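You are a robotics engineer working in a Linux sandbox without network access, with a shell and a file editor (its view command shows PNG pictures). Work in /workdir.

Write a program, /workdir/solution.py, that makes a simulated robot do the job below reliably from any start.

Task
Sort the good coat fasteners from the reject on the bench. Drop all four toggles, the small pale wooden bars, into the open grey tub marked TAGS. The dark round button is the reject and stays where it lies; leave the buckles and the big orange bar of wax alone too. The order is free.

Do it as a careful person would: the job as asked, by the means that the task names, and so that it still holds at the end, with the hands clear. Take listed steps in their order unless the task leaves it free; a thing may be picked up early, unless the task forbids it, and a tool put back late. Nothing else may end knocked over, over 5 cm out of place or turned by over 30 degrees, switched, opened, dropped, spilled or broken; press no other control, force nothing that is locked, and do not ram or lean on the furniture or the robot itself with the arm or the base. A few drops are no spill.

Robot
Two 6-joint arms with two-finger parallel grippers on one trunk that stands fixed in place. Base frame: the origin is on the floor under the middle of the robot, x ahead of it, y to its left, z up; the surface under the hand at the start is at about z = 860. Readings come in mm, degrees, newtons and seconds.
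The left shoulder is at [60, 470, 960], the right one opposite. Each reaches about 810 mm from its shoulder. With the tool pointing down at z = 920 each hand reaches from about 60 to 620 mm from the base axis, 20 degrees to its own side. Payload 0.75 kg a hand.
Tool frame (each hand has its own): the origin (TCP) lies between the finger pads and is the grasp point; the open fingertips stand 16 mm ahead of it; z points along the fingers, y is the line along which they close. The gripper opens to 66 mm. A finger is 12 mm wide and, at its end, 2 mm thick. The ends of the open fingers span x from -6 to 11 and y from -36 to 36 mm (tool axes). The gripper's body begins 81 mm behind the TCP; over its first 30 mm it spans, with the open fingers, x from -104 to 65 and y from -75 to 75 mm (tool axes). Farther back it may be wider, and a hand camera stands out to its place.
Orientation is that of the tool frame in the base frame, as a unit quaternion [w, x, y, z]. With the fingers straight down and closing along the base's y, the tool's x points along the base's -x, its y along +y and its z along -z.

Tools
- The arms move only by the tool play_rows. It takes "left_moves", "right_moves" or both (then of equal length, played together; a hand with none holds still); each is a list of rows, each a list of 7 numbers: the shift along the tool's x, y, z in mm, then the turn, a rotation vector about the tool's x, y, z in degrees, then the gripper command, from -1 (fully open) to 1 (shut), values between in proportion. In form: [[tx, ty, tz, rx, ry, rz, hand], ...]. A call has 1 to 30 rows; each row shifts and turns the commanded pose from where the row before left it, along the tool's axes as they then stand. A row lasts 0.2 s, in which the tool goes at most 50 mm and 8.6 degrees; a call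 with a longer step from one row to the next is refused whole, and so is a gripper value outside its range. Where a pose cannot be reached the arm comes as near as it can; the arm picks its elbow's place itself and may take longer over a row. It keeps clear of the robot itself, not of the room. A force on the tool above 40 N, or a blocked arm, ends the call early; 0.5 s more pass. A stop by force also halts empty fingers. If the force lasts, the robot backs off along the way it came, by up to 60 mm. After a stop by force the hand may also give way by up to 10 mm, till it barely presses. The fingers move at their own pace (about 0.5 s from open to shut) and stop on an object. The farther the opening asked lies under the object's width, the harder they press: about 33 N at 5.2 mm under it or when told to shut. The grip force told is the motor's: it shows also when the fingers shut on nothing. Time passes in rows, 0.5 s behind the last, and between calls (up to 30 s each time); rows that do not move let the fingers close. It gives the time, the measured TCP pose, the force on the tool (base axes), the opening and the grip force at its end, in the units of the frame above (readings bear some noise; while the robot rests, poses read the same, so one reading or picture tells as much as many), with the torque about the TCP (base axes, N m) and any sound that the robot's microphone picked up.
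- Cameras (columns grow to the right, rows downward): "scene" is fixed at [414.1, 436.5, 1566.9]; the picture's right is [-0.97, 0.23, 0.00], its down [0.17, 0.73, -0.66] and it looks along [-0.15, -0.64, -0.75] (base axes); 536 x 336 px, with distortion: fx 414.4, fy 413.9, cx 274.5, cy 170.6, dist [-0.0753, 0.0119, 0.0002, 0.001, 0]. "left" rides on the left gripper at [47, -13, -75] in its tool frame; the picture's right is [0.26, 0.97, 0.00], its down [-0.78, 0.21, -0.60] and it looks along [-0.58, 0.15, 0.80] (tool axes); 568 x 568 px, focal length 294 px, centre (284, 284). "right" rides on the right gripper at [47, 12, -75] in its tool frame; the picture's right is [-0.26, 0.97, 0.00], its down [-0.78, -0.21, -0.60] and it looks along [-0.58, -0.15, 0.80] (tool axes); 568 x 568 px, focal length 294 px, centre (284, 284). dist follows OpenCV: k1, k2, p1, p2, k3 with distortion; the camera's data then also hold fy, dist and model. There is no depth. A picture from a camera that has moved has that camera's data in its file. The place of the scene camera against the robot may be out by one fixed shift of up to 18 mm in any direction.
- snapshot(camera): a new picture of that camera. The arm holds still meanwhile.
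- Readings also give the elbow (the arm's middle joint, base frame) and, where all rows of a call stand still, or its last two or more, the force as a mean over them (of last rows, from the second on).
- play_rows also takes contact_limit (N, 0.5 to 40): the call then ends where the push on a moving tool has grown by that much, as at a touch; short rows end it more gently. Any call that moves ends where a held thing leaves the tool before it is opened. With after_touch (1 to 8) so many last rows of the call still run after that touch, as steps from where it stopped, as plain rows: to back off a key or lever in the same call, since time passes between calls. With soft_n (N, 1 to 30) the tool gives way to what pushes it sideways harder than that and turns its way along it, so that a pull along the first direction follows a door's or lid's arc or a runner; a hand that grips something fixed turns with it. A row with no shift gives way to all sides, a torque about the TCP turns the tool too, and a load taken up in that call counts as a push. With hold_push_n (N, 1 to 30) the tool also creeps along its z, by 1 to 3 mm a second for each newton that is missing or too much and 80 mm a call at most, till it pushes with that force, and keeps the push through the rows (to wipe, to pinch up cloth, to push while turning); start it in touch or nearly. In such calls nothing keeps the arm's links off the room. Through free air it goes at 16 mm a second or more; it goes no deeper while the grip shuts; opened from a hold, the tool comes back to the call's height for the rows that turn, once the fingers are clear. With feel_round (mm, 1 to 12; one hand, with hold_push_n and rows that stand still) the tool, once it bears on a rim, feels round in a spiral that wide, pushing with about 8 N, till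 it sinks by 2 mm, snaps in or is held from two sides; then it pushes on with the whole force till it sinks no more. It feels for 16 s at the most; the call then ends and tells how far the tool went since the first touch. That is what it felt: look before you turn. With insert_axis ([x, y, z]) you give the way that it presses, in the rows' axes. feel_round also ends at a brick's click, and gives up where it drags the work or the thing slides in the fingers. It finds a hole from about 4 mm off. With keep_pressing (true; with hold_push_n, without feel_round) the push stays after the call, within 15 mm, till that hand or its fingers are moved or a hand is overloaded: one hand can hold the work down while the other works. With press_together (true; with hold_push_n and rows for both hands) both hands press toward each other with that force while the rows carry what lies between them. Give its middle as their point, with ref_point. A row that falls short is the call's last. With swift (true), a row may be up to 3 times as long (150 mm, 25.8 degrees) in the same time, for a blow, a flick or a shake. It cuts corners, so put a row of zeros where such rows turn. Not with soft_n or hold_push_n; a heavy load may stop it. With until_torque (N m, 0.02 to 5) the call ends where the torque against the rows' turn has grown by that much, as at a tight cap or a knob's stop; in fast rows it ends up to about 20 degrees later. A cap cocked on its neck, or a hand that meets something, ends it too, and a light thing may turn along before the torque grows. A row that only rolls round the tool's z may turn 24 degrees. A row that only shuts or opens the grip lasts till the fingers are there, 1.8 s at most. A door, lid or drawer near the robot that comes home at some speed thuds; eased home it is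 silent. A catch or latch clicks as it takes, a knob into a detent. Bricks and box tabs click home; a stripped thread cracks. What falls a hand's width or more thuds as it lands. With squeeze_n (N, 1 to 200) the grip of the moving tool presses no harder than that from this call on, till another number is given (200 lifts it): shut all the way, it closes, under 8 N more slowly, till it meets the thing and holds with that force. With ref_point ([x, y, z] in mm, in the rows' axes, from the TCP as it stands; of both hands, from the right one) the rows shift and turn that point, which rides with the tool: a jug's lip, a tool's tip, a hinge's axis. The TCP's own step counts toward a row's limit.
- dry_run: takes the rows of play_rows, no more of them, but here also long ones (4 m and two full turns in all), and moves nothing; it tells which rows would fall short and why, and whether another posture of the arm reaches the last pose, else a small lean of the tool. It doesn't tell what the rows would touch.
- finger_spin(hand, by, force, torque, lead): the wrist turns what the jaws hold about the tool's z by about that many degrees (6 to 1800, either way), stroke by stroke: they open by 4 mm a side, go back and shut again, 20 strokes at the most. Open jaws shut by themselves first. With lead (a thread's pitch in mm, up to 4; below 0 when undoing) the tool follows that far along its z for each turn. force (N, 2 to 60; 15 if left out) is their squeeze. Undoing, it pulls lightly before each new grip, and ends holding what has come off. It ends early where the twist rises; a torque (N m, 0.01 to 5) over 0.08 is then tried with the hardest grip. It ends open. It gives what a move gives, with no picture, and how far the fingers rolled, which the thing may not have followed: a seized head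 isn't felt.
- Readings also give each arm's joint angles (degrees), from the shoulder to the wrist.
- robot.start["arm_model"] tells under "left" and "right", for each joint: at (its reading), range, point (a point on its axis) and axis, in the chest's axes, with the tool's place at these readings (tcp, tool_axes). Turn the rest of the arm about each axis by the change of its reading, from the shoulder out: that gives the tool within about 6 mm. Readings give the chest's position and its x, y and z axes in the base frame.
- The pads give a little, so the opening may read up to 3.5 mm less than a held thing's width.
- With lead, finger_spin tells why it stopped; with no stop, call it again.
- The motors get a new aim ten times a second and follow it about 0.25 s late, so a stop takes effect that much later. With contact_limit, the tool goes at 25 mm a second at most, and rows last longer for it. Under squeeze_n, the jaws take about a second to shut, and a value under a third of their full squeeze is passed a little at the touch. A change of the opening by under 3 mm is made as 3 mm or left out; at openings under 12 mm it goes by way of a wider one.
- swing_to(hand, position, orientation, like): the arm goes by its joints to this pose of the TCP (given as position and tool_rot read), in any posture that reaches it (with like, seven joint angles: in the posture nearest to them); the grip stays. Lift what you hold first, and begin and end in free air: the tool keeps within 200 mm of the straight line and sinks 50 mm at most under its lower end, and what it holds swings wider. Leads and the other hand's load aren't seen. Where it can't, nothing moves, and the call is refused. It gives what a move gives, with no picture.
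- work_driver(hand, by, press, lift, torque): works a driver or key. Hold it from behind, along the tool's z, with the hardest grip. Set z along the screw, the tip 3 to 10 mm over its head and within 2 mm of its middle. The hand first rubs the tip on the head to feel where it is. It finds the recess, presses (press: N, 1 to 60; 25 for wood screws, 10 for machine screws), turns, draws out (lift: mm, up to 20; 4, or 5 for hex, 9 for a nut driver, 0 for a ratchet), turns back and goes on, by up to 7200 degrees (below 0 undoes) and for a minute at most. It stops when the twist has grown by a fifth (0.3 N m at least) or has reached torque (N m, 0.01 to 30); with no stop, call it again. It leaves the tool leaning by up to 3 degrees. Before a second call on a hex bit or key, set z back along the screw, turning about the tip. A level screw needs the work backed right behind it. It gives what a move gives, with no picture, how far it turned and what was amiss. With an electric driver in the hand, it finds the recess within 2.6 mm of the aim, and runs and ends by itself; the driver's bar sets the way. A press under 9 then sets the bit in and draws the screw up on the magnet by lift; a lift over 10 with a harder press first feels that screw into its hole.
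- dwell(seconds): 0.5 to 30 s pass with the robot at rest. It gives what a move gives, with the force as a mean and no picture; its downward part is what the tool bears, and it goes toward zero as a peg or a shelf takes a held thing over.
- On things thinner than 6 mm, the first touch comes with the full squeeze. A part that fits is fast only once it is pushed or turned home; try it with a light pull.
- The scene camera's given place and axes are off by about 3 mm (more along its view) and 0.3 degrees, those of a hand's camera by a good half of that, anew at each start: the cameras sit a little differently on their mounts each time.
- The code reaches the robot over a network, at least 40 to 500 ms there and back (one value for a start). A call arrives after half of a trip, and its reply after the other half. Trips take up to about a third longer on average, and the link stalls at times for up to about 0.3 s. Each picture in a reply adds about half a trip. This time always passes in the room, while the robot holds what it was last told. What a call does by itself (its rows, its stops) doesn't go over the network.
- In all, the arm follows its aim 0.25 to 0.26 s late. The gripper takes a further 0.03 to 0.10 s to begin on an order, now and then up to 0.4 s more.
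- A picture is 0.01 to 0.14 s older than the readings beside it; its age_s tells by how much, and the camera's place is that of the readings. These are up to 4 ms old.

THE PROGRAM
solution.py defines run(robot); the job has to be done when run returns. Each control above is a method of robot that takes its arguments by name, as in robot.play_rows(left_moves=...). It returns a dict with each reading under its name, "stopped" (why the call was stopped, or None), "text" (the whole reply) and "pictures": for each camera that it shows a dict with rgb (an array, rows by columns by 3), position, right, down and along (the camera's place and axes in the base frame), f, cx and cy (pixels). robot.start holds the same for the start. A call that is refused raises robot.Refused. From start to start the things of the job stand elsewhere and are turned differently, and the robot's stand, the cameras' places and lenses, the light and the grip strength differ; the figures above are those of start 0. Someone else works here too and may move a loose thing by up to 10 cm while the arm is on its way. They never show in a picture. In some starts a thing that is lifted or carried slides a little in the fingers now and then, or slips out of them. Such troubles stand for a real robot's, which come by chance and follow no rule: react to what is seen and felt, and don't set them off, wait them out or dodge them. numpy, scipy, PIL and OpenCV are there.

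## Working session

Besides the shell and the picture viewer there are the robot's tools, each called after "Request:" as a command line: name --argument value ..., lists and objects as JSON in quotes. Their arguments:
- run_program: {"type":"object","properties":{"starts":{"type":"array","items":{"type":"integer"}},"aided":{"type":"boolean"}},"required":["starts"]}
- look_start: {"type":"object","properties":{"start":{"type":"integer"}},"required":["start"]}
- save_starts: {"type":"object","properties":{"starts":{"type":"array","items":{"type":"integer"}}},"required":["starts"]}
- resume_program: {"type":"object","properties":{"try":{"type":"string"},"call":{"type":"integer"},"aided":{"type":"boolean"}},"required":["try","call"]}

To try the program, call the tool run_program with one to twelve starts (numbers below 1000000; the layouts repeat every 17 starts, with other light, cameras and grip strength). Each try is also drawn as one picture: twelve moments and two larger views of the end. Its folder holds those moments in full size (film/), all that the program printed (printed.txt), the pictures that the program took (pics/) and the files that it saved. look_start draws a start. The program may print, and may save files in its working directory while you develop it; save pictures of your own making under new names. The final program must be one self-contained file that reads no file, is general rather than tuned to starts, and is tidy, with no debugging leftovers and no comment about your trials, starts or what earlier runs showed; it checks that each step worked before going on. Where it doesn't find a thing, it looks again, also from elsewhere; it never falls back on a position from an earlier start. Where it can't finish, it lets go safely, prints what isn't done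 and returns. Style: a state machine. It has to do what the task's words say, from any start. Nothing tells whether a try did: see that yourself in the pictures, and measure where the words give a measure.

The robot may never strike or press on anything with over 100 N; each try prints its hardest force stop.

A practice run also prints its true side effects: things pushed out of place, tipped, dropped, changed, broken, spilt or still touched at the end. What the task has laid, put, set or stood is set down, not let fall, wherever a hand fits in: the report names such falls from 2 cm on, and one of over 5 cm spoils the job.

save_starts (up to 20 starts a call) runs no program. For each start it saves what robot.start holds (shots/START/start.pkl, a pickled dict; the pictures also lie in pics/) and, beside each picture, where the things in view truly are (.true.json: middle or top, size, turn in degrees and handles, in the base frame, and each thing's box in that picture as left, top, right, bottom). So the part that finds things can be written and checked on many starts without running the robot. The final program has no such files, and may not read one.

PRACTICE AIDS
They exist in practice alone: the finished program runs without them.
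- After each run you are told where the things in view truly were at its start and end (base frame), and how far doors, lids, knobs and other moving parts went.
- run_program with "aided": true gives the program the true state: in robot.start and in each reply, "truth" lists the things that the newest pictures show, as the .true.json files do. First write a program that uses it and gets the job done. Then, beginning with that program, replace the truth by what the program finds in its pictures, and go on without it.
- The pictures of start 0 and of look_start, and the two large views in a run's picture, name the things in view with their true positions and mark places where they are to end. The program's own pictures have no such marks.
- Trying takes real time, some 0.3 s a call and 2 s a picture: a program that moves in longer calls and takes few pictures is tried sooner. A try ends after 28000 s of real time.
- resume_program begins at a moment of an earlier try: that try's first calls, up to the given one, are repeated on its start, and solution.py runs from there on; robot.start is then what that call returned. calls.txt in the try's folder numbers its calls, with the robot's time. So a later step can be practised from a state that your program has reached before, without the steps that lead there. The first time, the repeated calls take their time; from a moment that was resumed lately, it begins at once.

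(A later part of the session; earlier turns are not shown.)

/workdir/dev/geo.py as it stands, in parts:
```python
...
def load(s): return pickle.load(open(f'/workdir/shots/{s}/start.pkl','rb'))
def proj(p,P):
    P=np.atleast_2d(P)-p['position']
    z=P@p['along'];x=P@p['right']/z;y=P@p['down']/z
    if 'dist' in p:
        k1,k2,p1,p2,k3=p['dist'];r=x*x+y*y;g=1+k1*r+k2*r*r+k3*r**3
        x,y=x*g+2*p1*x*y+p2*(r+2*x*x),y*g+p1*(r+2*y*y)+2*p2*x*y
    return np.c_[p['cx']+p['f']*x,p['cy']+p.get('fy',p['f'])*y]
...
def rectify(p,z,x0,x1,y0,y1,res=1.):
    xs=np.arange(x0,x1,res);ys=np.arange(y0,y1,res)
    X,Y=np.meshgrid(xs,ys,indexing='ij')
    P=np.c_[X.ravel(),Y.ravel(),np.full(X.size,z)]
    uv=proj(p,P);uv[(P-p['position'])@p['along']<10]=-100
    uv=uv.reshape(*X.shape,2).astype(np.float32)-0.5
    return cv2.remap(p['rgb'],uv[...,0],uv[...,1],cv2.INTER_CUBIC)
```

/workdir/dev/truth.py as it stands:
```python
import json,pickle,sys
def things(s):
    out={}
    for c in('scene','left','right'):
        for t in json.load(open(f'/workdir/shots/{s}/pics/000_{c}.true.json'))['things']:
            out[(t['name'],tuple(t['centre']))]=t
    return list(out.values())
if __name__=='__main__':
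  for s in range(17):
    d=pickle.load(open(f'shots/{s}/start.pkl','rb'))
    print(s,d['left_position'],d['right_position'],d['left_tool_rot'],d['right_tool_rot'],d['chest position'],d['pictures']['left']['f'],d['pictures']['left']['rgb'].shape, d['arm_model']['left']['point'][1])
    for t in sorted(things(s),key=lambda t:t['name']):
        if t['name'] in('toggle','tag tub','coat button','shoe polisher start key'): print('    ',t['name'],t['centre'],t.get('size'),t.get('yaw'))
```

View /workdir/dev/m1.png

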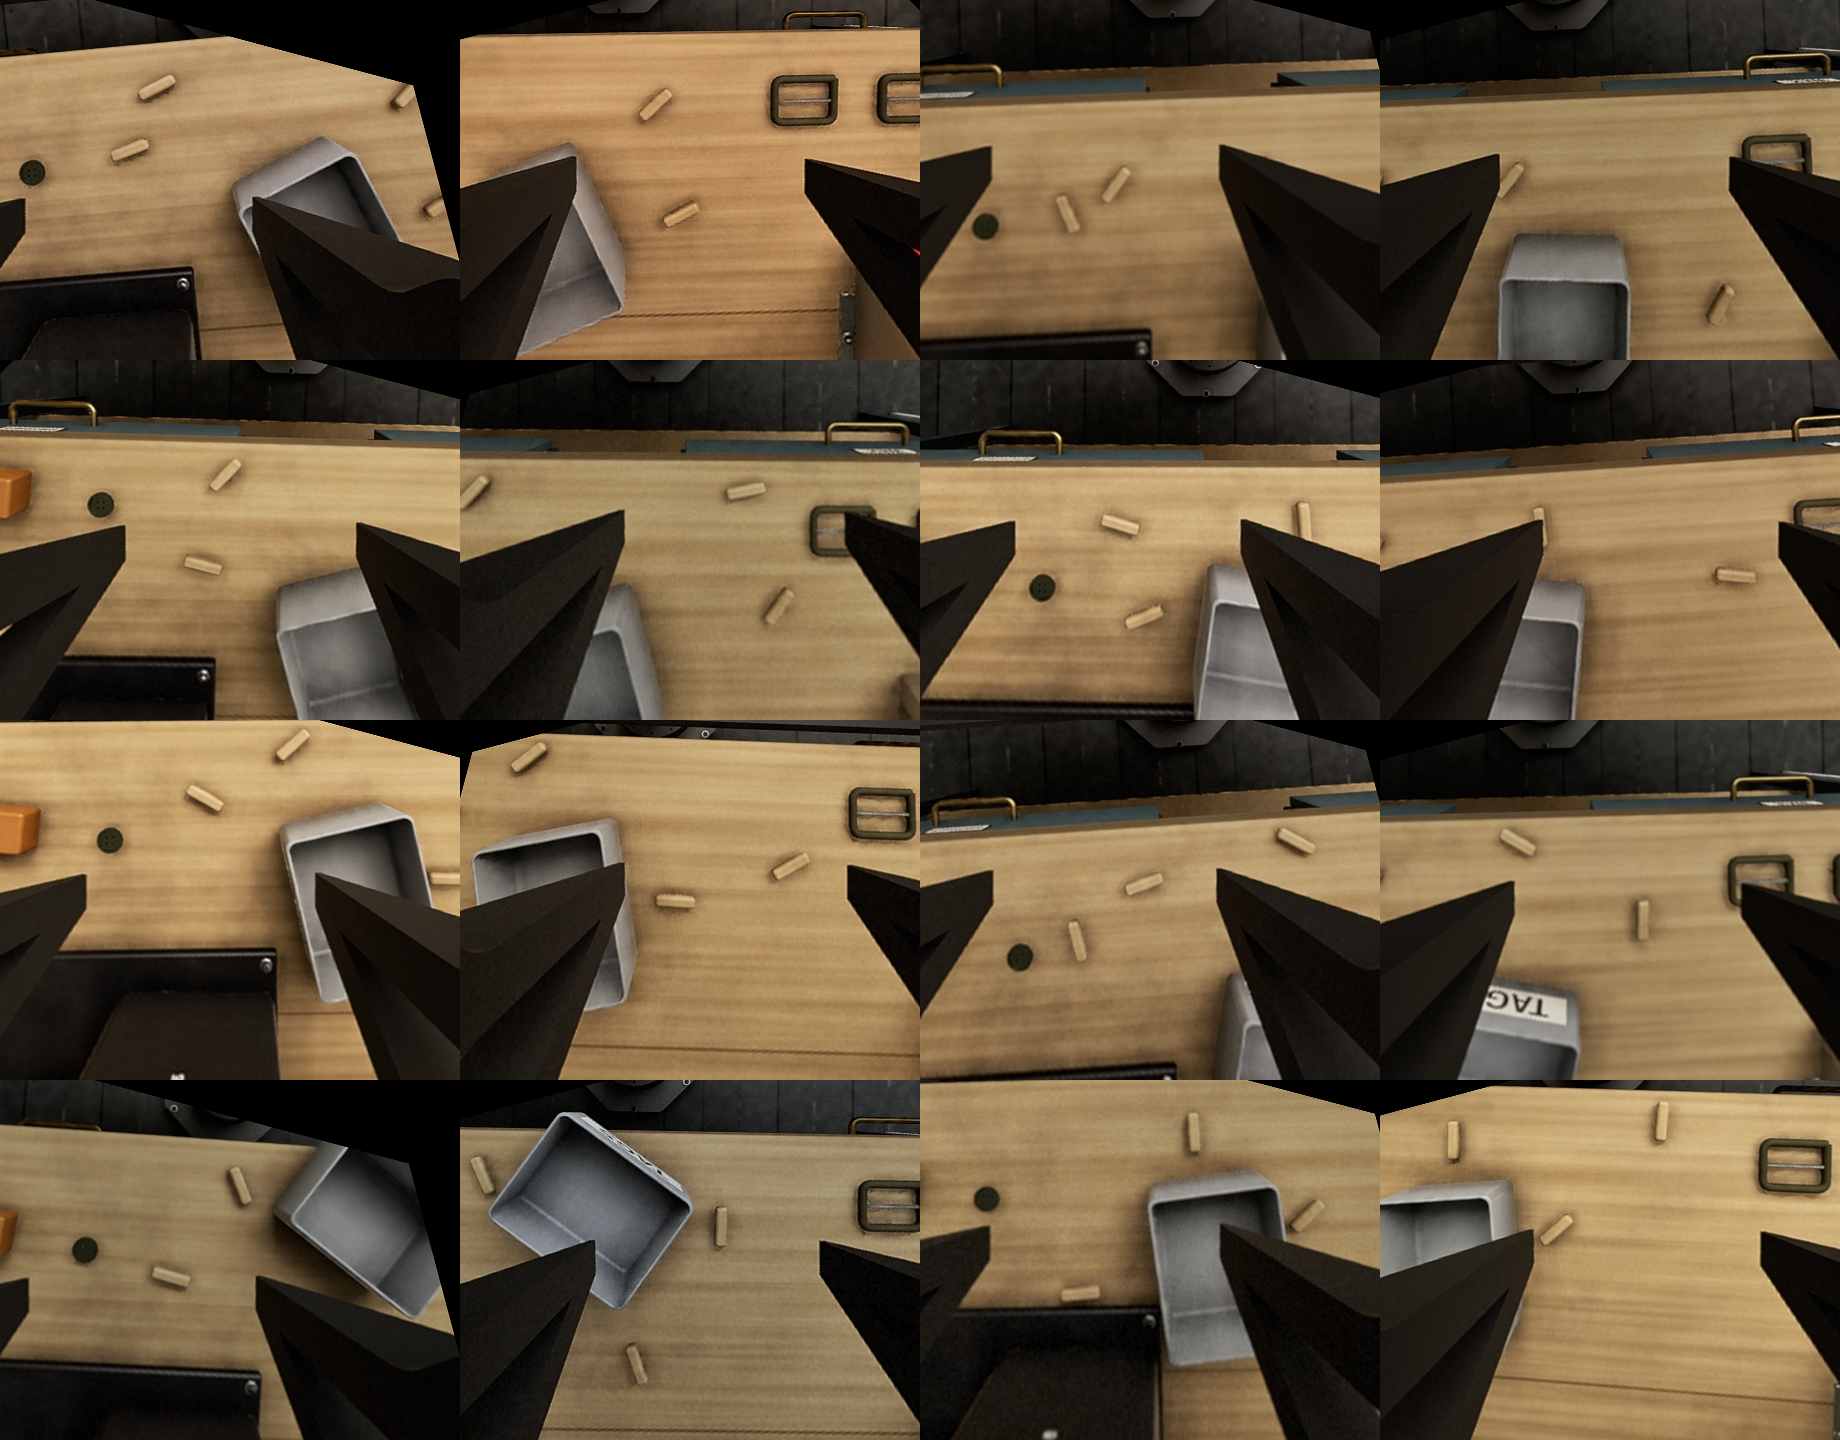

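View /workdir/dev/m2.png

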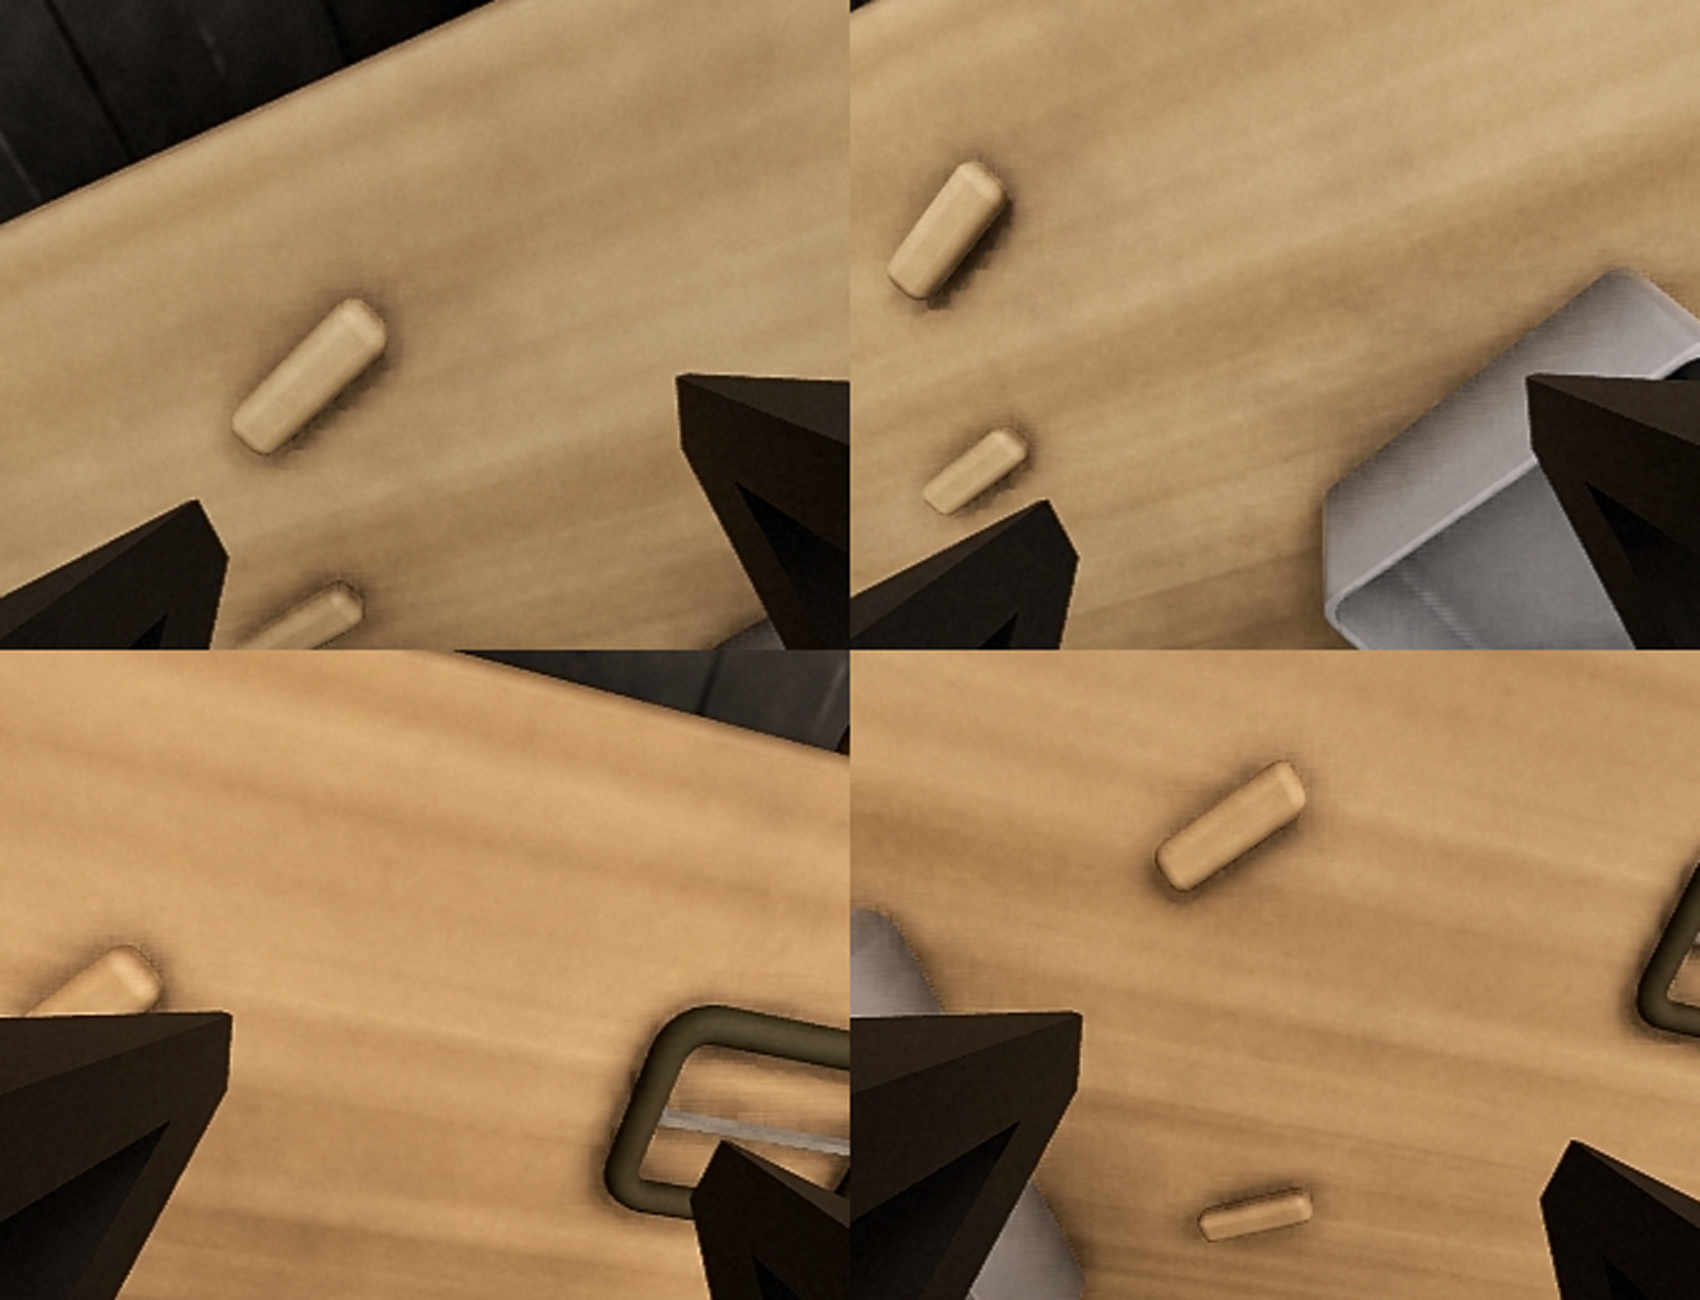

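```bash
cd /workdir; cat > dev/ba.py <<'E'
from geo import *
from scipy.spatial.transform import Rotation as Rot
from scipy.optimize import least_squares
from scipy.sparse import lil_matrix
import sys,itertools
s=int(sys.argv[1])
st,log=pickle.load(open(f'runs/002_start{s}/log.pkl','rb'))
log=[r for r in log if r['cam']!='scene']
sift=cv2.SIFT_create(contrastThreshold=0.015)
masks={}
for h in('left','right'):
    m=np.max([r['pictures'][h]['rgb'].max(2) for r in log if r['cam']==h],0)
    masks[h]=cv2.erode((cv2.GaussianBlur(m,(0,0),2)>75).astype(np.uint8),np.ones((13,13)))
cv2.imwrite('dev/m1.png',np.hstack(list(masks.values()))*255)
F=[]
for r in log:
    p=r['pictures'][r['cam']]
    g=cv2.cvtColor(p['rgb'],cv2.COLOR_RGB2GRAY)
    g=(255*(g/255.)**.7).astype(np.uint8)
    k,d=sift.detectAndCompute(g,masks[r['cam']])
    F.append((np.array([x.pt for x in k])+.25,d))
print([len(f[0]) for f in F])
P=[r['pictures'][r['cam']] for r in log]
bf=cv2.BFMatcher()
pairs=[]
for i,j in itertools.combinations(range(len(log)),2):
    m=[a for a,b in bf.knnMatch(F[i][1],F[j][1],k=2) if a.distance<.7*b.distance]
    if len(m)<12: continue
    a=F[i][0][[x.queryIdx for x in m]];b=F[j][0][[x.trainIdx for x in m]]
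    K=np.array([[294.4,0,284],[0,294.4,284],[0,0,1]])
    E,inl=cv2.findEssentialMat(a,b,K,cv2.RANSAC,.999,1.)
    inl=inl.ravel()>0
    if inl.sum()>=12: pairs.append((i,j,a[inl],b[inl]))
print(len(pairs),sum(len(p[2]) for p in pairs))
pickle.dump(pairs,open(f'dev/pairs{s}.pkl','wb'))
# landmarks
from det0 import landmarks
L=[landmarks(p,s) for p in P]
print([len(l) for l in L])
def tool(r):
    h=r['cam'];q=r[h+'_tool_rot'];return np.array(r[h+'_position']),Rot.from_quat([*q[1:],q[0]]).as_matrix()
T=[tool(r) for r in log]
R0=np.array([np.c_[p['right'],p['down'],p['along']] for p in P]);C0=np.array([p['position'] for p in P]);TC=np.array([t[0] for t in T])
I=np.concatenate([[p[0]]*len(p[2]) for p in pairs]);J=np.concatenate([[p[1]]*len(p[2]) for p in pairs])
n=lambda a:np.c_[(a-284)/294.4,np.ones(len(a))]
A=n(np.vstack([p[2] for p in pairs]));B=n(np.vstack([p[3] for p in pairs]))
LI=np.concatenate([[i]*len(l) for i,l in enumerate(L)]).astype(int);LP=np.array([x[0] for l in L for x in l]);LU=np.array([x[1] for l in L for x in l])
def res(x):
    x=x.reshape(-1,6);D=Rot.from_rotvec(np.radians(x[:,:3])).as_matrix()
    R=D@R0;C=TC+x[:,3:]+np.einsum('nij,nj->ni',D,C0-TC)
    a=np.einsum('nij,nj->ni',R[I],A);b=np.einsum('nij,nj->ni',R[J],B);t=C[J]-C[I]
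    na=np.cross(t,a);nb=np.cross(t,b)
    e=(na*b).sum(1)/np.sqrt((na**2).sum(1)+(nb**2).sum(1))*294
    q=np.einsum('nji,nj->ni',R[LI],LP-C[LI])
    l=q[:,:2]/q[:,2:]*294.4+284-LU
    return np.r_[e,2*l.ravel(),x[:,:3].ravel()/10,x[:,3:].ravel()/15]
r=least_squares(res,np.zeros(6*len(P)),loss='soft_l1',f_scale=3,max_nfev=20)
r=least_squares(res,r.x,loss='cauchy',f_scale=1,max_nfev=30)
x=r.x.reshape(-1,6);print(np.median(abs(r.fun[:len(I)])),np.median(abs(r.fun[len(I):len(I)+2*len(LI)]))/2)
np.set_printoptions(precision=1,suppress=True,linewidth=200)
for k in range(len(P)):
    print(log[k]['cam'],TC[k],'base rot',x[k,:3],'tool rot',T[k][1].T@x[k,:3],'shift',x[k,3:],'tool',T[k][1].T@x[k,3:],np.round(log[k][log[k]['cam']+'_joint angles']),(I==k).sum()+(J==k).sum(),len(L[k]))
pickle.dump((log,x),open(f'dev/ba{s}.pkl','wb'))
E
cat > dev/det0.py <<'E'
from geo import *
def side_kernels(a,L=19.,W=6.,res=1.):
    n=int(30/res);X,Y=np.meshgrid(np.arange(-n,n+1)*res,np.arange(-n,n+1)*res,indexing='ij')
    u=X*np.cos(a)+Y*np.sin(a);v=-X*np.sin(a)+Y*np.cos(a)
    ks=[]
    for d,t,half in((v-W,u,L-4),(-v-W,u,L-4),(u-L,v,W-2),(-u-L,v,W-2)):
        k=-d*np.exp(-d*d/(2*1.8**2))*np.clip(half+.5-abs(t),0,1)
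        k=np.where(k>0,k/k[k>0].sum(),k/-k[k<0].sum());ks.append(k.astype(np.float32))
    return ks
def toggles(p,c,r=60):
    im=rectify(p,866,c[0]-r,c[0]+r,c[1]-r,c[1]+r).astype(np.float32)
    g=np.log(im[...,:2].mean(2)+5)
    ok=cv2.erode((im[...,0]>60).astype(np.uint8),np.ones((25,25)))
    best=(0,None)
    for a in np.radians(np.arange(0,180,6)):
        s=np.array([np.clip(cv2.filter2D(g,-1,k),0,.3) for k in side_kernels(a)]).prod(0)**.25*ok
        if s.max()>best[0]:best=(s.max(),np.array(np.unravel_index(s.argmax(),s.shape))+c[:2]-r)
    return best
def landmarks(p,s):
    out=[];rgb=p['rgb'].astype(float)
    for t in things(s):
        c=np.array(t['centre']);u=proj(p,c)[0]
        if (c-p['position'])@p['along']<20 or not(0<u[0]<568 and 0<u[1]<568):continue
        if t['name']=='toggle':
            sc,xy=toggles(p,c,45)
            if sc>.1: out.append((c+[0,0,1],proj(p,[*xy,866])[0]))
        if 'polisher st' in t['name']:
            r,g,b=rgb.transpose(2,0,1)
            m=(g>1.25*r)&(g>1.1*b)&(g>50) if 'start' in t['name'] else (r>2.5*g)&(r>80)
            m=cv2.morphologyEx(m.astype(np.uint8),cv2.MORPH_CLOSE,np.ones((5,5)))
            for k in cv2.findContours(m,cv2.RETR_EXTERNAL,cv2.CHAIN_APPROX_NONE)[0]:
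                k=cv2.convexHull(k);M=cv2.moments(k)
                if M['m00']>100:
                    v=np.array([M['m10'],M['m01']])/M['m00']+.5
                    q=proj(p,c+np.array([[0,20,14],[0,-20,14],[0,-20,-14],[0,20,-14]]))
                    ex=cv2.contourArea(np.float32(q))
                    if np.hypot(*(v-u))<60 and .8<M['m00']/ex<1.4: out.append((c,v))
    return out
E
time python3 dev/ba.py 0; python3 dev/ba.py 2
```

```text
[567, 880, 702, 556, 687, 567, 621, 579, 850, 585, 611, 615, 632, 469, 491, 531, 476, 524, 568, 570, 527, 532, 665, 495, 695, 505, 609, 461, 452]
189 4578
[0, 6, 4, 4, 6, 4, 4, 3, 3, 3, 1, 3, 2, 1, 2, 2, 1, 1, 2, 4, 2, 2, 4, 1, 2, 2, 6, 2, 2]
0.3306112924773809 0.3849255011788415
left [ 282.5  380.6 1129.2] base rot [-9.1 -1.2 -1.3] tool rot [ 9.1 -1.2  1.3] shift [ 14.4  20.2 -18.3] tool [-14.5  20.3  18.1] [ 22. -21.   0.  98.   1. 103.  22.] 65 0
right [ 302.8 -196.1 1142.6] base rot [-1.  -2.  -5.5] tool rot [ 0.9 -1.9  5.5] shift [ 2.6  4.8 -3.5] tool [-2.7  4.8  3.4] [ 48.   4.   0.  68.   0. 108.  49.] 372 6
right [ 375.4 -204.6 1161.1] base rot [-1.  -1.6 -5.7] tool rot [ 1.1 -1.7  5.6] shift [ 2.2  5.  -2.6] tool [-2.1  5.   2.7] [ 40.  15.   0.  50.   0. 114.  40.] 312 4
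right [ 378.6 -135.7 1151.9] base rot [-0.8 -1.6 -6. ] tool rot [ 0.8 -1.7  6. ] shift [ 1.5  6.6 -2.6] tool [-1.5  6.6  2.6] [ 46.  34.   0.  19.   0. 126.  46.] 418 4
right [ 343.6 -103.2 1151.8] base rot [-0.7 -1.7 -6. ] tool rot [ 0.7 -1.8  6. ] shift [ 1.1  6.6 -3.5] tool [-1.1  6.5  3.6] [ 52.  35.   0.  18.   0. 126.  52.] 454 6
right [ 300.5    0.1 1049.8] base rot [-0.4 -1.9 -5.5] tool rot [ 0.5 -1.9  5.6] shift [ 2.6  5.3 -4.3] tool [-2.5  5.3  4.3] [ 63.  44.   0.  24.  -0. 113.  63.] 233 4
right [ 300.5  -95.7 1036.9] base rot [-0.9 -2.2 -5. ] tool rot [ 0.8 -2.   5. ] shift [ 3.2  4.  -4.4] tool [-3.3  4.1  4.3] [57. 18.  0. 70.  0. 94. 57.] 423 4
right [ 300.9  -99.7 1048.7] base rot [-0.6 -1.7 -4.9] tool rot [ 1.7 -0.8  4.9] shift [ 1.5  3.3 -3.7] tool [-3.4  1.3  3.7] [57. 16.  0. 70.  0. 93. 12.] 297 3
right [ 300.8 -101.2 1051.2] base rot [-0.7 -2.  -5.1] tool rot [-0.9 -2.   5.1] shift [ 4.9  2.9 -3.9] tool [-1.5  5.5  3.9] [ 57.  16.   0.  70.   0.  93. 101.] 322 3
right [ 329.8 -100.7 1050.5] base rot [ 1.3 -1.9 -4.4] tool rot [ 0.3 -1.9  4.5] shift [ 3.2  5.5 -0.7] tool [-2.6  5.6  1.7] [ 61.  12.   0.  78. -18.  81.  64.] 393 3
right [ 327.1 -103.6 1063.3] base rot [-1.2 -6.1 -4.9] tool rot [-5.9 -2.4  4.8] shift [-10.2   2.3 -14.5] tool [ 3.8 -9.9 14.4] [ 54.  18.   0.  65.   0.  95. 133.] 158 1
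right [ 329.4  -99.9 1050.6] base rot [-1.  -2.  -5.1] tool rot [ 0.9 -2.   5.1] shift [ 2.9  4.3 -4.6] tool [-2.9  4.3  4.6] [54. 20.  0. 64.  0. 96. 54.] 454 3
right [ 331.2  -99.3 1050. ] base rot [-0.8 -3.  -5.5] tool rot [3.1 0.3 5.5] shift [ -1.4   7.6 -11.9] tool [-7.3  2.8 11.8] [ 54.  20.   0.  64.  -0.  96. -26.] 160 2
right [331.2 -98.5 998.3] base rot [-0.9 -2.1 -4.8] tool rot [ 0.9 -2.   4.8] shift [ 3.3  3.3 -4.4] tool [-3.3  3.3  4.4] [54. 21.  0. 74. -0. 86. 53.] 289 1
right [ 297.7 -149.2  940.7] base rot [-0.9 -2.  -4.3] tool rot [ 0.9 -1.9  4.4] shift [ 3.2  2.5 -4.5] tool [-3.3  2.6  4.4] [54. 12.  0. 98.  0. 72. 54.] 181 2
left [ 297.6  202.  1152. ] base rot [ 1.2 -3.1 -0.9] tool rot [-1.2 -3.1  0.9] shift [ 5.  -5.3  1. ] tool [-5.  -5.3 -1. ] [ 48.   3.   0.  69.  -0. 108.  48.] 299 2
left [ 380.   197.7 1149.5] base rot [ 1.7 -2.9 -0.7] tool rot [-1.7 -2.9  0.7] shift [ 3.8 -5.6 -0.9] tool [-3.8 -5.6  0.9] [ 40.  17.   0.  49.  -0. 114.  40.] 259 1
left [ 381.9  137.8 1149.4] base rot [ 1.2 -2.8 -0.1] tool rot [-1.2 -2.8  0.1] shift [ 1.8 -7.3 -0.7] tool [-1.8 -7.3  0.7] [ 46.  35.   0.  20.   0. 126.  46.] 408 1
left [ 346.5  103.  1147.5] base rot [ 0.8 -2.6 -0. ] tool rot [-0.8 -2.6  0.1] shift [ 2.2 -7.5  0.6] tool [-2.2 -7.5 -0.5] [ 52.  36.   0.  17.  -0. 126.  52.] 439 2
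left [ 302.3   -0.5 1049.2] base rot [ 0.7 -3.2 -0.5] tool rot [-0.7 -3.2  0.5] shift [  0.5 -10.3  -1.6] tool [ -0.4 -10.3   1.6] [ 63.  45.   0.  22.  -0. 113.  63.] 381 4
left [ 301.1   96.8 1039.3] base rot [ 1.  -3.3 -1.9] tool rot [-1.  -3.4  1.8] shift [ 3.4 -8.4  0.2] tool [-3.4 -8.4 -0.5] [57. 18.  0. 70.  0. 94. 57.] 491 2
left [ 298.8  100.5 1050.2] base rot [ 1.9 -3.6 -1.8] tool rot [ 1.1 -3.9  1.8] shift [ 3.7 -8.5 -3.4] tool [ 3.3 -8.6  3.4] [ 57.  16.   0.  71.   0.  93. 102.] 222 2
left [ 299.6  101.4 1050.5] base rot [ 1.4 -3.7 -1.7] tool rot [-3.6 -1.7  1.7] shift [  0.9 -11.1  -2.6] tool [-8.4 -7.3  2.6] [57. 16.  0. 71.  0. 93. 12.] 287 4
left [ 330.4   99.  1049.3] base rot [ 0.8 -3.1 -2.3] tool rot [ 0.1 -3.1  2.4] shift [ 2.5 -9.6  8.3] tool [-5.2 -9.6 -7. ] [ 61.  12.   0.  78. -18.  80.  63.] 319 1
left [ 327.3  103.5 1061.5] base rot [-0.4 -8.1 -1.9] tool rot [ 8.  -1.   2.1] shift [-14.8   0.8   2.6] tool [ 1.9 14.7 -2.8] [ 54.  18.   0.  65.   0.  95. 134.] 218 2
left [ 330.2  100.  1050.8] base rot [ 1.2 -3.3 -1.7] tool rot [-1.2 -3.3  1.7] shift [ 3.3 -7.7  0.1] tool [-3.2 -7.7 -0.1] [54. 20.  0. 64.  0. 96. 54.] 494 2
left [ 331.2  100.1 1049.2] base rot [ 1.8 -3.5 -1.6] tool rot [-3.7  1.2  1.5] shift [ -0.5 -10.8  -1.2] tool [-10.6  -2.4   1.1] [ 54.  20.   0.  64.  -0.  96. -26.] 211 6
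left [331.   98.8 999.6] base rot [ 1.3 -3.3 -2.2] tool rot [-1.4 -3.3  2.2] shift [ 3.1 -8.5 -0.5] tool [-3.2 -8.4  0.5] [54. 20.  0. 74. -0. 86. 53.] 461 2
left [297.9 149.2 940.9] base rot [ 1.1 -3.3 -3.2] tool rot [-1.1 -3.3  3.1] shift [ 2.9 -8.   0.2] tool [-2.9 -8.  -0.4] [54. 12.  0. 97. -0. 72. 53.] 136 2
[1311, 1085, 847, 649, 811, 825, 827, 794, 1125, 589, 714, 870, 768, 664, 779, 1143, 772, 781, 842, 1270, 1138, 1077, 1418, 736, 1238, 961, 1101, 1004, 968]
203 6159
[2, 4, 3, 4, 6, 3, 4, 5, 3, 4, 2, 4, 4, 4, 2, 2, 2, 3, 4, 4, 4, 2, 6, 2, 2, 4, 6, 2, 1]
0.33597519509991897 0.3581923348404814
left [ 283.8  376.4 1130.5] base rot [1.9 1.  0.7] tool rot [-1.9  1.  -0.7] shift [  1.2 -12.7   3.6] tool [ -1.1 -12.7  -3.6] [ 22. -20.   0.  97.   0. 103.  23.] 404 2
right [ 301.  -194.5 1144.1] base rot [ 0.4 -3.8  1.9] tool rot [-0.4 -3.8 -1.9] shift [ 2.7  1.5 -1.2] tool [-2.7  1.5  1.2] [ 49.   4.   0.  68.   0. 108.  49.] 642 4
right [ 375.4 -208.5 1158.5] base rot [-0.3 -3.7  1.5] tool rot [ 0.3 -3.7 -1.6] shift [ 2.2  1.3 -1.7] tool [-2.2  1.2  1.8] [ 40.  14.   0.  52.   0. 113.  40.] 423 3
right [ 381.  -142.9 1158. ] base rot [ 0.8 -4.1  0.9] tool rot [-0.8 -4.1 -0.9] shift [0.8 3.3 2.2] tool [-0.8  3.3 -2.2] [ 46.  34.   0.  19.   0. 126.  45.] 524 4
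right [ 338.4  -99.7 1149.5] base rot [ 0.8 -3.5  1. ] tool rot [-0.8 -3.5 -1. ] shift [-0.2  3.9 -1.2] tool [0.2 3.9 1.2] [ 53.  34.   0.  21.  -0. 125.  53.] 714 6
right [ 300.5    3.6 1050.2] base rot [ 1.2 -3.5  1.4] tool rot [-1.2 -3.5 -1.3] shift [-2.1  6.8 -0.4] tool [2.1 6.8 0.4] [ 63.  48.   0.  15.  -0. 117.  63.] 477 3
right [ 302.5  -97.9 1037.4] base rot [ 0.7 -3.8  2.7] tool rot [-0.7 -3.9 -2.6] shift [ 1.   4.8 -0.5] tool [-1.   4.8  0.3] [57. 18.  0. 70.  0. 94. 57.] 695 4
right [ 299.9 -100.5 1047.7] base rot [ 0.5 -3.6  2.6] tool rot [ 2.2 -2.9 -2.6] shift [ 1.2  6.9 -0.6] tool [-5.8  4.   0.6] [57. 16.  0. 70.  0. 94. 12.] 410 5
right [ 300.2 -102.7 1052.9] base rot [ 0.5 -4.   2.6] tool rot [-3.2 -2.5 -2.6] shift [-0.5  4.2 -0.7] tool [3.3 2.7 0.7] [ 57.  16.   0.  71.   0.  93. 102.] 474 3
right [ 328.4  -98.8 1049.6] base rot [-0.3 -5.6  3.7] tool rot [-1.  -5.6 -3.6] shift [-4.9  7.7 -4.1] tool [6.  7.6 2.2] [ 62.  12.   0.  78. -18.  80.  64.] 550 4
right [ 327.1 -102.4 1062.2] base rot [ 0.2 -4.2  2.5] tool rot [-4.2 -0.5 -2.6] shift [-2.7  3.7 -1. ] tool [ 4.1 -2.   1. ] [ 54.  18.   0.  64.  -0.  96. 133.] 226 2
right [ 330.4 -101.  1051.6] base rot [ 0.4 -3.9  2.5] tool rot [-0.5 -3.9 -2.5] shift [ 1.   4.3 -1.4] tool [-1.   4.3  1.4] [54. 20.  0. 65.  0. 95. 54.] 824 4
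right [ 331.2 -100.  1049.6] base rot [ 0.3 -3.4  2.4] tool rot [ 3.3 -0.9 -2.4] shift [ 2.   8.  -1.5] tool [-8.2 -0.6  1.5] [ 54.  20.   0.  64.  -0.  96. -26.] 241 4
right [ 331.2  -97.9 1000.4] base rot [ 0.5 -3.8  3.1] tool rot [-0.4 -3.8 -3.1] shift [ 1.   4.9 -0.8] tool [-1.1  4.9  0.8] [54. 20.  0. 74.  0. 86. 53.] 545 4
right [ 298.4 -149.2  940.5] base rot [ 0.6 -5.6  3.9] tool rot [-0.5 -5.7 -3.8] shift [-27.8   6.8  12.4] tool [ 28.    6.6 -11.9] [53. 12.  0. 97.  0. 72. 53.] 342 2
left [ 296.7  201.9 1152.2] base rot [0.7 0.8 0.6] tool rot [-0.7  0.8 -0.6] shift [ 2.1 -0.4  0.3] tool [-2.1 -0.3 -0.3] [ 49.   2.   0.  69.   0. 108.  48.] 392 2
left [ 378.9  199.6 1150. ] base rot [0.  0.9 0.4] tool rot [-0.   0.9 -0.4] shift [1.8 2.3 0.2] tool [-1.8  2.3 -0.2] [ 40.  17.   0.  50.  -0. 114.  40.] 276 2
left [ 381.4  139.6 1149.5] base rot [0.2 0.8 0.4] tool rot [-0.2  0.8 -0.4] shift [ 1.3  2.2 -0.1] tool [-1.3  2.2  0.1] [ 46.  34.   0.  21.  -0. 125.  46.] 305 3
left [ 357.7  111.6 1142.2] base rot [0.1 0.8 0.4] tool rot [-0.1  0.8 -0.4] shift [1.1 3.1 1.1] tool [-1.1  3.1 -1.1] [ 50.  35.   0.  20.  -0. 126.  50.] 427 4
left [ 299.3    0.8 1056. ] base rot [0.4 0.5 0.4] tool rot [-0.4  0.5 -0.4] shift [0.4 2.  1.6] tool [-0.4  2.  -1.6] [ 63.  44.   0.  23.  -0. 113.  63.] 463 4
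left [ 301.9   94.6 1038.1] base rot [0.3 0.6 0.5] tool rot [-0.3  0.6 -0.5] shift [0.6 1.9 2.3] tool [-0.6  1.9 -2.2] [57. 18.  0. 69. -0. 93. 57.] 487 4
left [ 299.1  101.7 1049. ] base rot [0.2 0.5 0.3] tool rot [-0.5  0.2 -0.3] shift [ 0.1 -0.   4.3] tool [-0.  -0.1 -4.3] [ 57.  16.   0.  71.   0.  93. 102.] 228 2
left [ 300.5  102.6 1053. ] base rot [0.6 0.5 0.5] tool rot [-0.1  0.8 -0.5] shift [0.2 3.  1.2] tool [ 2.   2.2 -1.2] [57. 16.  0. 70.  0. 94. 12.] 424 6
left [ 329.5  100.2 1046.3] base rot [-0.   0.7  0.5] tool rot [-0.2  0.7 -0.5] shift [0.1 2.2 2.4] tool [-0.9  2.2 -2.2] [ 61.  12.   0.  79. -18.  80.  63.] 338 2
left [ 328.7  100.8 1061.1] base rot [-4.4 -8.2 -0.7] tool rot [8.9 2.9 0.8] shift [-38.1  -9.8  75.6] tool [ 17.6  34.4 -76. ] [ 54.  19.   0.  64.   0.  96. 134.] 169 2
left [ 331.1  101.  1054. ] base rot [0.3 0.7 0.5] tool rot [-0.3  0.7 -0.5] shift [0.4 1.7 1.7] tool [-0.4  1.7 -1.7] [54. 20.  0. 64.  0. 96. 54.] 509 4
left [ 330.6  100.8 1048.2] base rot [0.3 0.8 0.4] tool rot [ 0.7  0.4 -0.4] shift [2.2 6.3 1.1] tool [ 5.8  3.3 -1.1] [ 54.  20.   0.  64.  -0.  95. -26.] 170 6
left [329.6  98.8 997.5] base rot [0.3 0.7 0.5] tool rot [-0.3  0.7 -0.5] shift [0.3 1.2 2.2] tool [-0.3  1.2 -2.2] [54. 20.  0. 74. -0. 86. 54.] 466 2
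left [300.4 150.  940.9] base rot [0.3 0.7 0.6] tool rot [-0.3  0.7 -0.6] shift [-0.   2.7  1.5] tool [ 0.   2.8 -1.5] [53. 12.  0. 97.  0. 72. 53.] 173 1
real	0m51.766s
user	1m0.496s
sys	0m0.873s
```

```bash
cd /workdir; cat > dev/ba2.py <<'E'
from geo import *
from scipy.spatial.transform import Rotation as Rot
from scipy.optimize import least_squares
import sys,itertools,os
from det0 import landmarks
np.set_printoptions(precision=1,suppress=True,linewidth=200)
s=int(sys.argv[1])
st,log=pickle.load(open(f'runs/002_start{s}/log.pkl','rb'))
log=[r for r in log if r['cam']!='scene']
P=[r['pictures'][r['cam']] for r in log]
pairs=pickle.load(open(f'dev/pairs{s}.pkl','rb'))
if not os.path.exists(f'dev/L{s}.pkl'): pickle.dump([landmarks(p,s) for p in P],open(f'dev/L{s}.pkl','wb'))
L=pickle.load(open(f'dev/L{s}.pkl','rb'))
JJ=[0,1,3,4,5,6]
def fk(h,q):
    m=st['arm_model'][h];R=np.eye(3);t=np.zeros(3);ax=[];pt=[]
    for k,j in enumerate(JJ):
        a=np.array(m['axis'][j]);a/=np.linalg.norm(a);p=np.array(m['point'][j])
        ax.append(R@a);pt.append(R@p+t+[0,0,960])
        Q=Rot.from_rotvec(a*np.radians(q[k]-m['at'][j])).as_matrix()
        t=t+R@(p-Q@p);R=R@Q
    return R@np.array(m['tcp'])+t+[0,0,960],R@np.array(m['tool_axes']).T,np.array(ax),np.array(pt)
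K=[fk(r['cam'],np.array(r[r['cam']+'_joint angles'])[JJ]) for r in log]
print('fk err',np.abs([k[0]-r[r['cam']+'_position'] for k,r in zip(K,log)]).max(0))
AX=np.array([k[2] for k in K]);PT=np.array([k[3] for k in K]);TC=np.array([k[0] for k in K])
H=np.array([r['cam']=='right' for r in log]).astype(int)
R0=np.array([np.c_[p['right'],p['down'],p['along']] for p in P]);C0=np.array([p['position'] for p in P])
I=np.concatenate([[p[0]]*len(p[2]) for p in pairs]);J=np.concatenate([[p[1]]*len(p[2]) for p in pairs])
n=lambda a:np.c_[(a-284)/294.4,np.ones(len(a))]
A=n(np.vstack([p[2] for p in pairs]));B=n(np.vstack([p[3] for p in pairs]))
LI=np.concatenate([[i]*len(l) for i,l in enumerate(L)]).astype(int);LP=np.array([x[0] for l in L for x in l]);LU=np.array([x[1] for l in L for x in l])
reach=np.linalg.norm((PT[:,4]-PT[:,1])[:,:2],axis=1);reach2=np.linalg.norm((PT[:,4]-PT[:,2])[:,:2],axis=1)
def cams(x):
    x=x.reshape(2,-1)
    q=np.radians(x[H,:6]);q[:,1]+=np.radians(x[H,6])*(reach-450)/200
    D=np.tile(np.eye(3),(len(P),1,1));C=C0.copy()
    for j in range(5,-1,-1):
        Q=Rot.from_rotvec(AX[:,j]*q[:,j:j+1]).as_matrix()
        D=Q@D;C=np.einsum('nij,nj->ni',Q,C-PT[:,j])+PT[:,j]
    R=D@R0
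    C=C+np.einsum('nij,nj->ni',R,x[H,7:10]);R=R@Rot.from_rotvec(np.radians(x[H,10:13])).as_matrix()
    return R,C
def lres(R,C):
    q=np.einsum('nji,nj->ni',R[LI],LP-C[LI])
    return q[:,:2]/q[:,2:]*294.4+284-LU
def res(x,w,sig):
    R,C=cams(x)
    a=np.einsum('nij,nj->ni',R[I],A);b=np.einsum('nij,nj->ni',R[J],B);t=C[J]-C[I]
    na=np.cross(t,a);nb=np.cross(t,b)
    e=(na*b).sum(1)/np.sqrt((na**2).sum(1)+(nb**2).sum(1))*294
    return np.r_[e,w*lres(R,C).ravel(),x/np.tile(sig,2)]
for name,w,sig in(('epi only',0,[1,1,1,3,3,3,1e-3]+[1e-3]*6),('epi+flex+cam',0,[1,1,1,3,3,3,.3]+[1]*3+[.1]*3),('+landmarks',3,[1,1,1,3,3,3,.3]+[1]*3+[.1]*3)):
    r=least_squares(res,np.zeros(26),args=(w,sig),loss='soft_l1',f_scale=3)
    r=least_squares(res,r.x,args=(w,sig),loss='cauchy',f_scale=1)
    R,C=cams(r.x)
    print(name,'epi',np.median(abs(r.fun[:len(I)])).round(2),'lm px',np.percentile(np.linalg.norm(lres(R,C),axis=1),[50,90]));print(r.x.reshape(2,-1))
    d=np.einsum('nij,nj->ni',R[LI],n(LU));X=C[LI]+d*((LP[:,2]-C[LI,2])/d[:,2])[:,None]
    e=(X-LP)[LP[:,2]<900];print(' toggle mm',np.median(e,0),np.percentile(np.linalg.norm(e,axis=1),[50,90]))
E
time python3 dev/ba2.py 0; python3 dev/ba2.py 2
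```

```text
fk err [0.6 0.5 0.7]
epi only epi 0.45 lm px [ 5.  46.3]
[[ 1.5  1.2 -0.9 -3.4 -0.9  1.  -0.  -0.   0.   0.  -0.3 -1.3  1.5]
 [ 0.4  0.3  0.3 -1.8 -0.7  5.5  0.   0.  -0.  -0.   0.   0.   0. ]]
 toggle mm [ 0.3 -3.2  0. ] [ 4.8 40.4]
epi+flex+cam epi 0.35 lm px [ 3.4 44.9]
[[ 1.4  1.1 -0.8 -3.4 -1.  -0.9 -0.  -2.1  1.6  1.6  0.   0.   0. ]
 [ 0.2  0.3  0.3 -1.7 -0.7  5.6 -0.   2.5 -0.1  0.4  0.1  0.1  0. ]]
 toggle mm [ 1.5 -1.5  0. ] [ 3.1 39.7]
+landmarks epi 0.38 lm px [ 1.3 42.6]
[[ 1.6  0.8 -0.7 -3.4 -0.8 -0.7  0.  -2.   1.   1.2 -0.1 -0.   0. ]
 [ 0.5  0.3  0.3 -1.7 -0.8  5.6 -0.1  3.2  0.8 -0.5  0.2  0.1  0. ]]
 toggle mm [0.1 0.1 0. ] [ 2.  39.7]
fk err [0.5 0.5 0.7]
epi only epi 0.49 lm px [ 5.7 39.6]
[[-0.4 -0.4  0.3 -0.2  0.4  0.6 -0.  -0.  -0.  -0.   0.2 -0.  -0. ]
 [ 1.7  0.1  0.  -3.2 -2.5 -1.5  0.  -0.   0.   0.  -0.2  0.   0. ]]
 toggle mm [1.8 2.8 0. ] [ 4.7 39.2]
epi+flex+cam epi 0.42 lm px [ 5.2 39.6]
[[-0.5 -0.   0.1 -0.1  0.4  0.6 -0.1 -0.2 -0.5 -2.8  0.  -0.  -0. ]
 [ 1.7 -0.2  0.1 -3.2 -2.3 -1.3  0.1 -1.7  0.3  2.3 -0.1  0.3 -0. ]]
 toggle mm [1.5 1.8 0. ] [ 4.6 38.6]
+landmarks epi 0.47 lm px [ 1.7 40.2]
[[ -0.2   0.2   0.   -0.    0.3   0.5  -0.1  -0.4   0.3  -3.1   0.1   0.    0. ]
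 [  1.8  -0.5   0.4  -3.1  -2.   11.2   0.1 -12.2  -0.5   5.4  -0.1   7.6  -9.6]]
 toggle mm [-0.  -0.5  0. ] [ 1.7 38.8]
real	0m14.830s
user	0m19.350s
sys	0m0.110s
```

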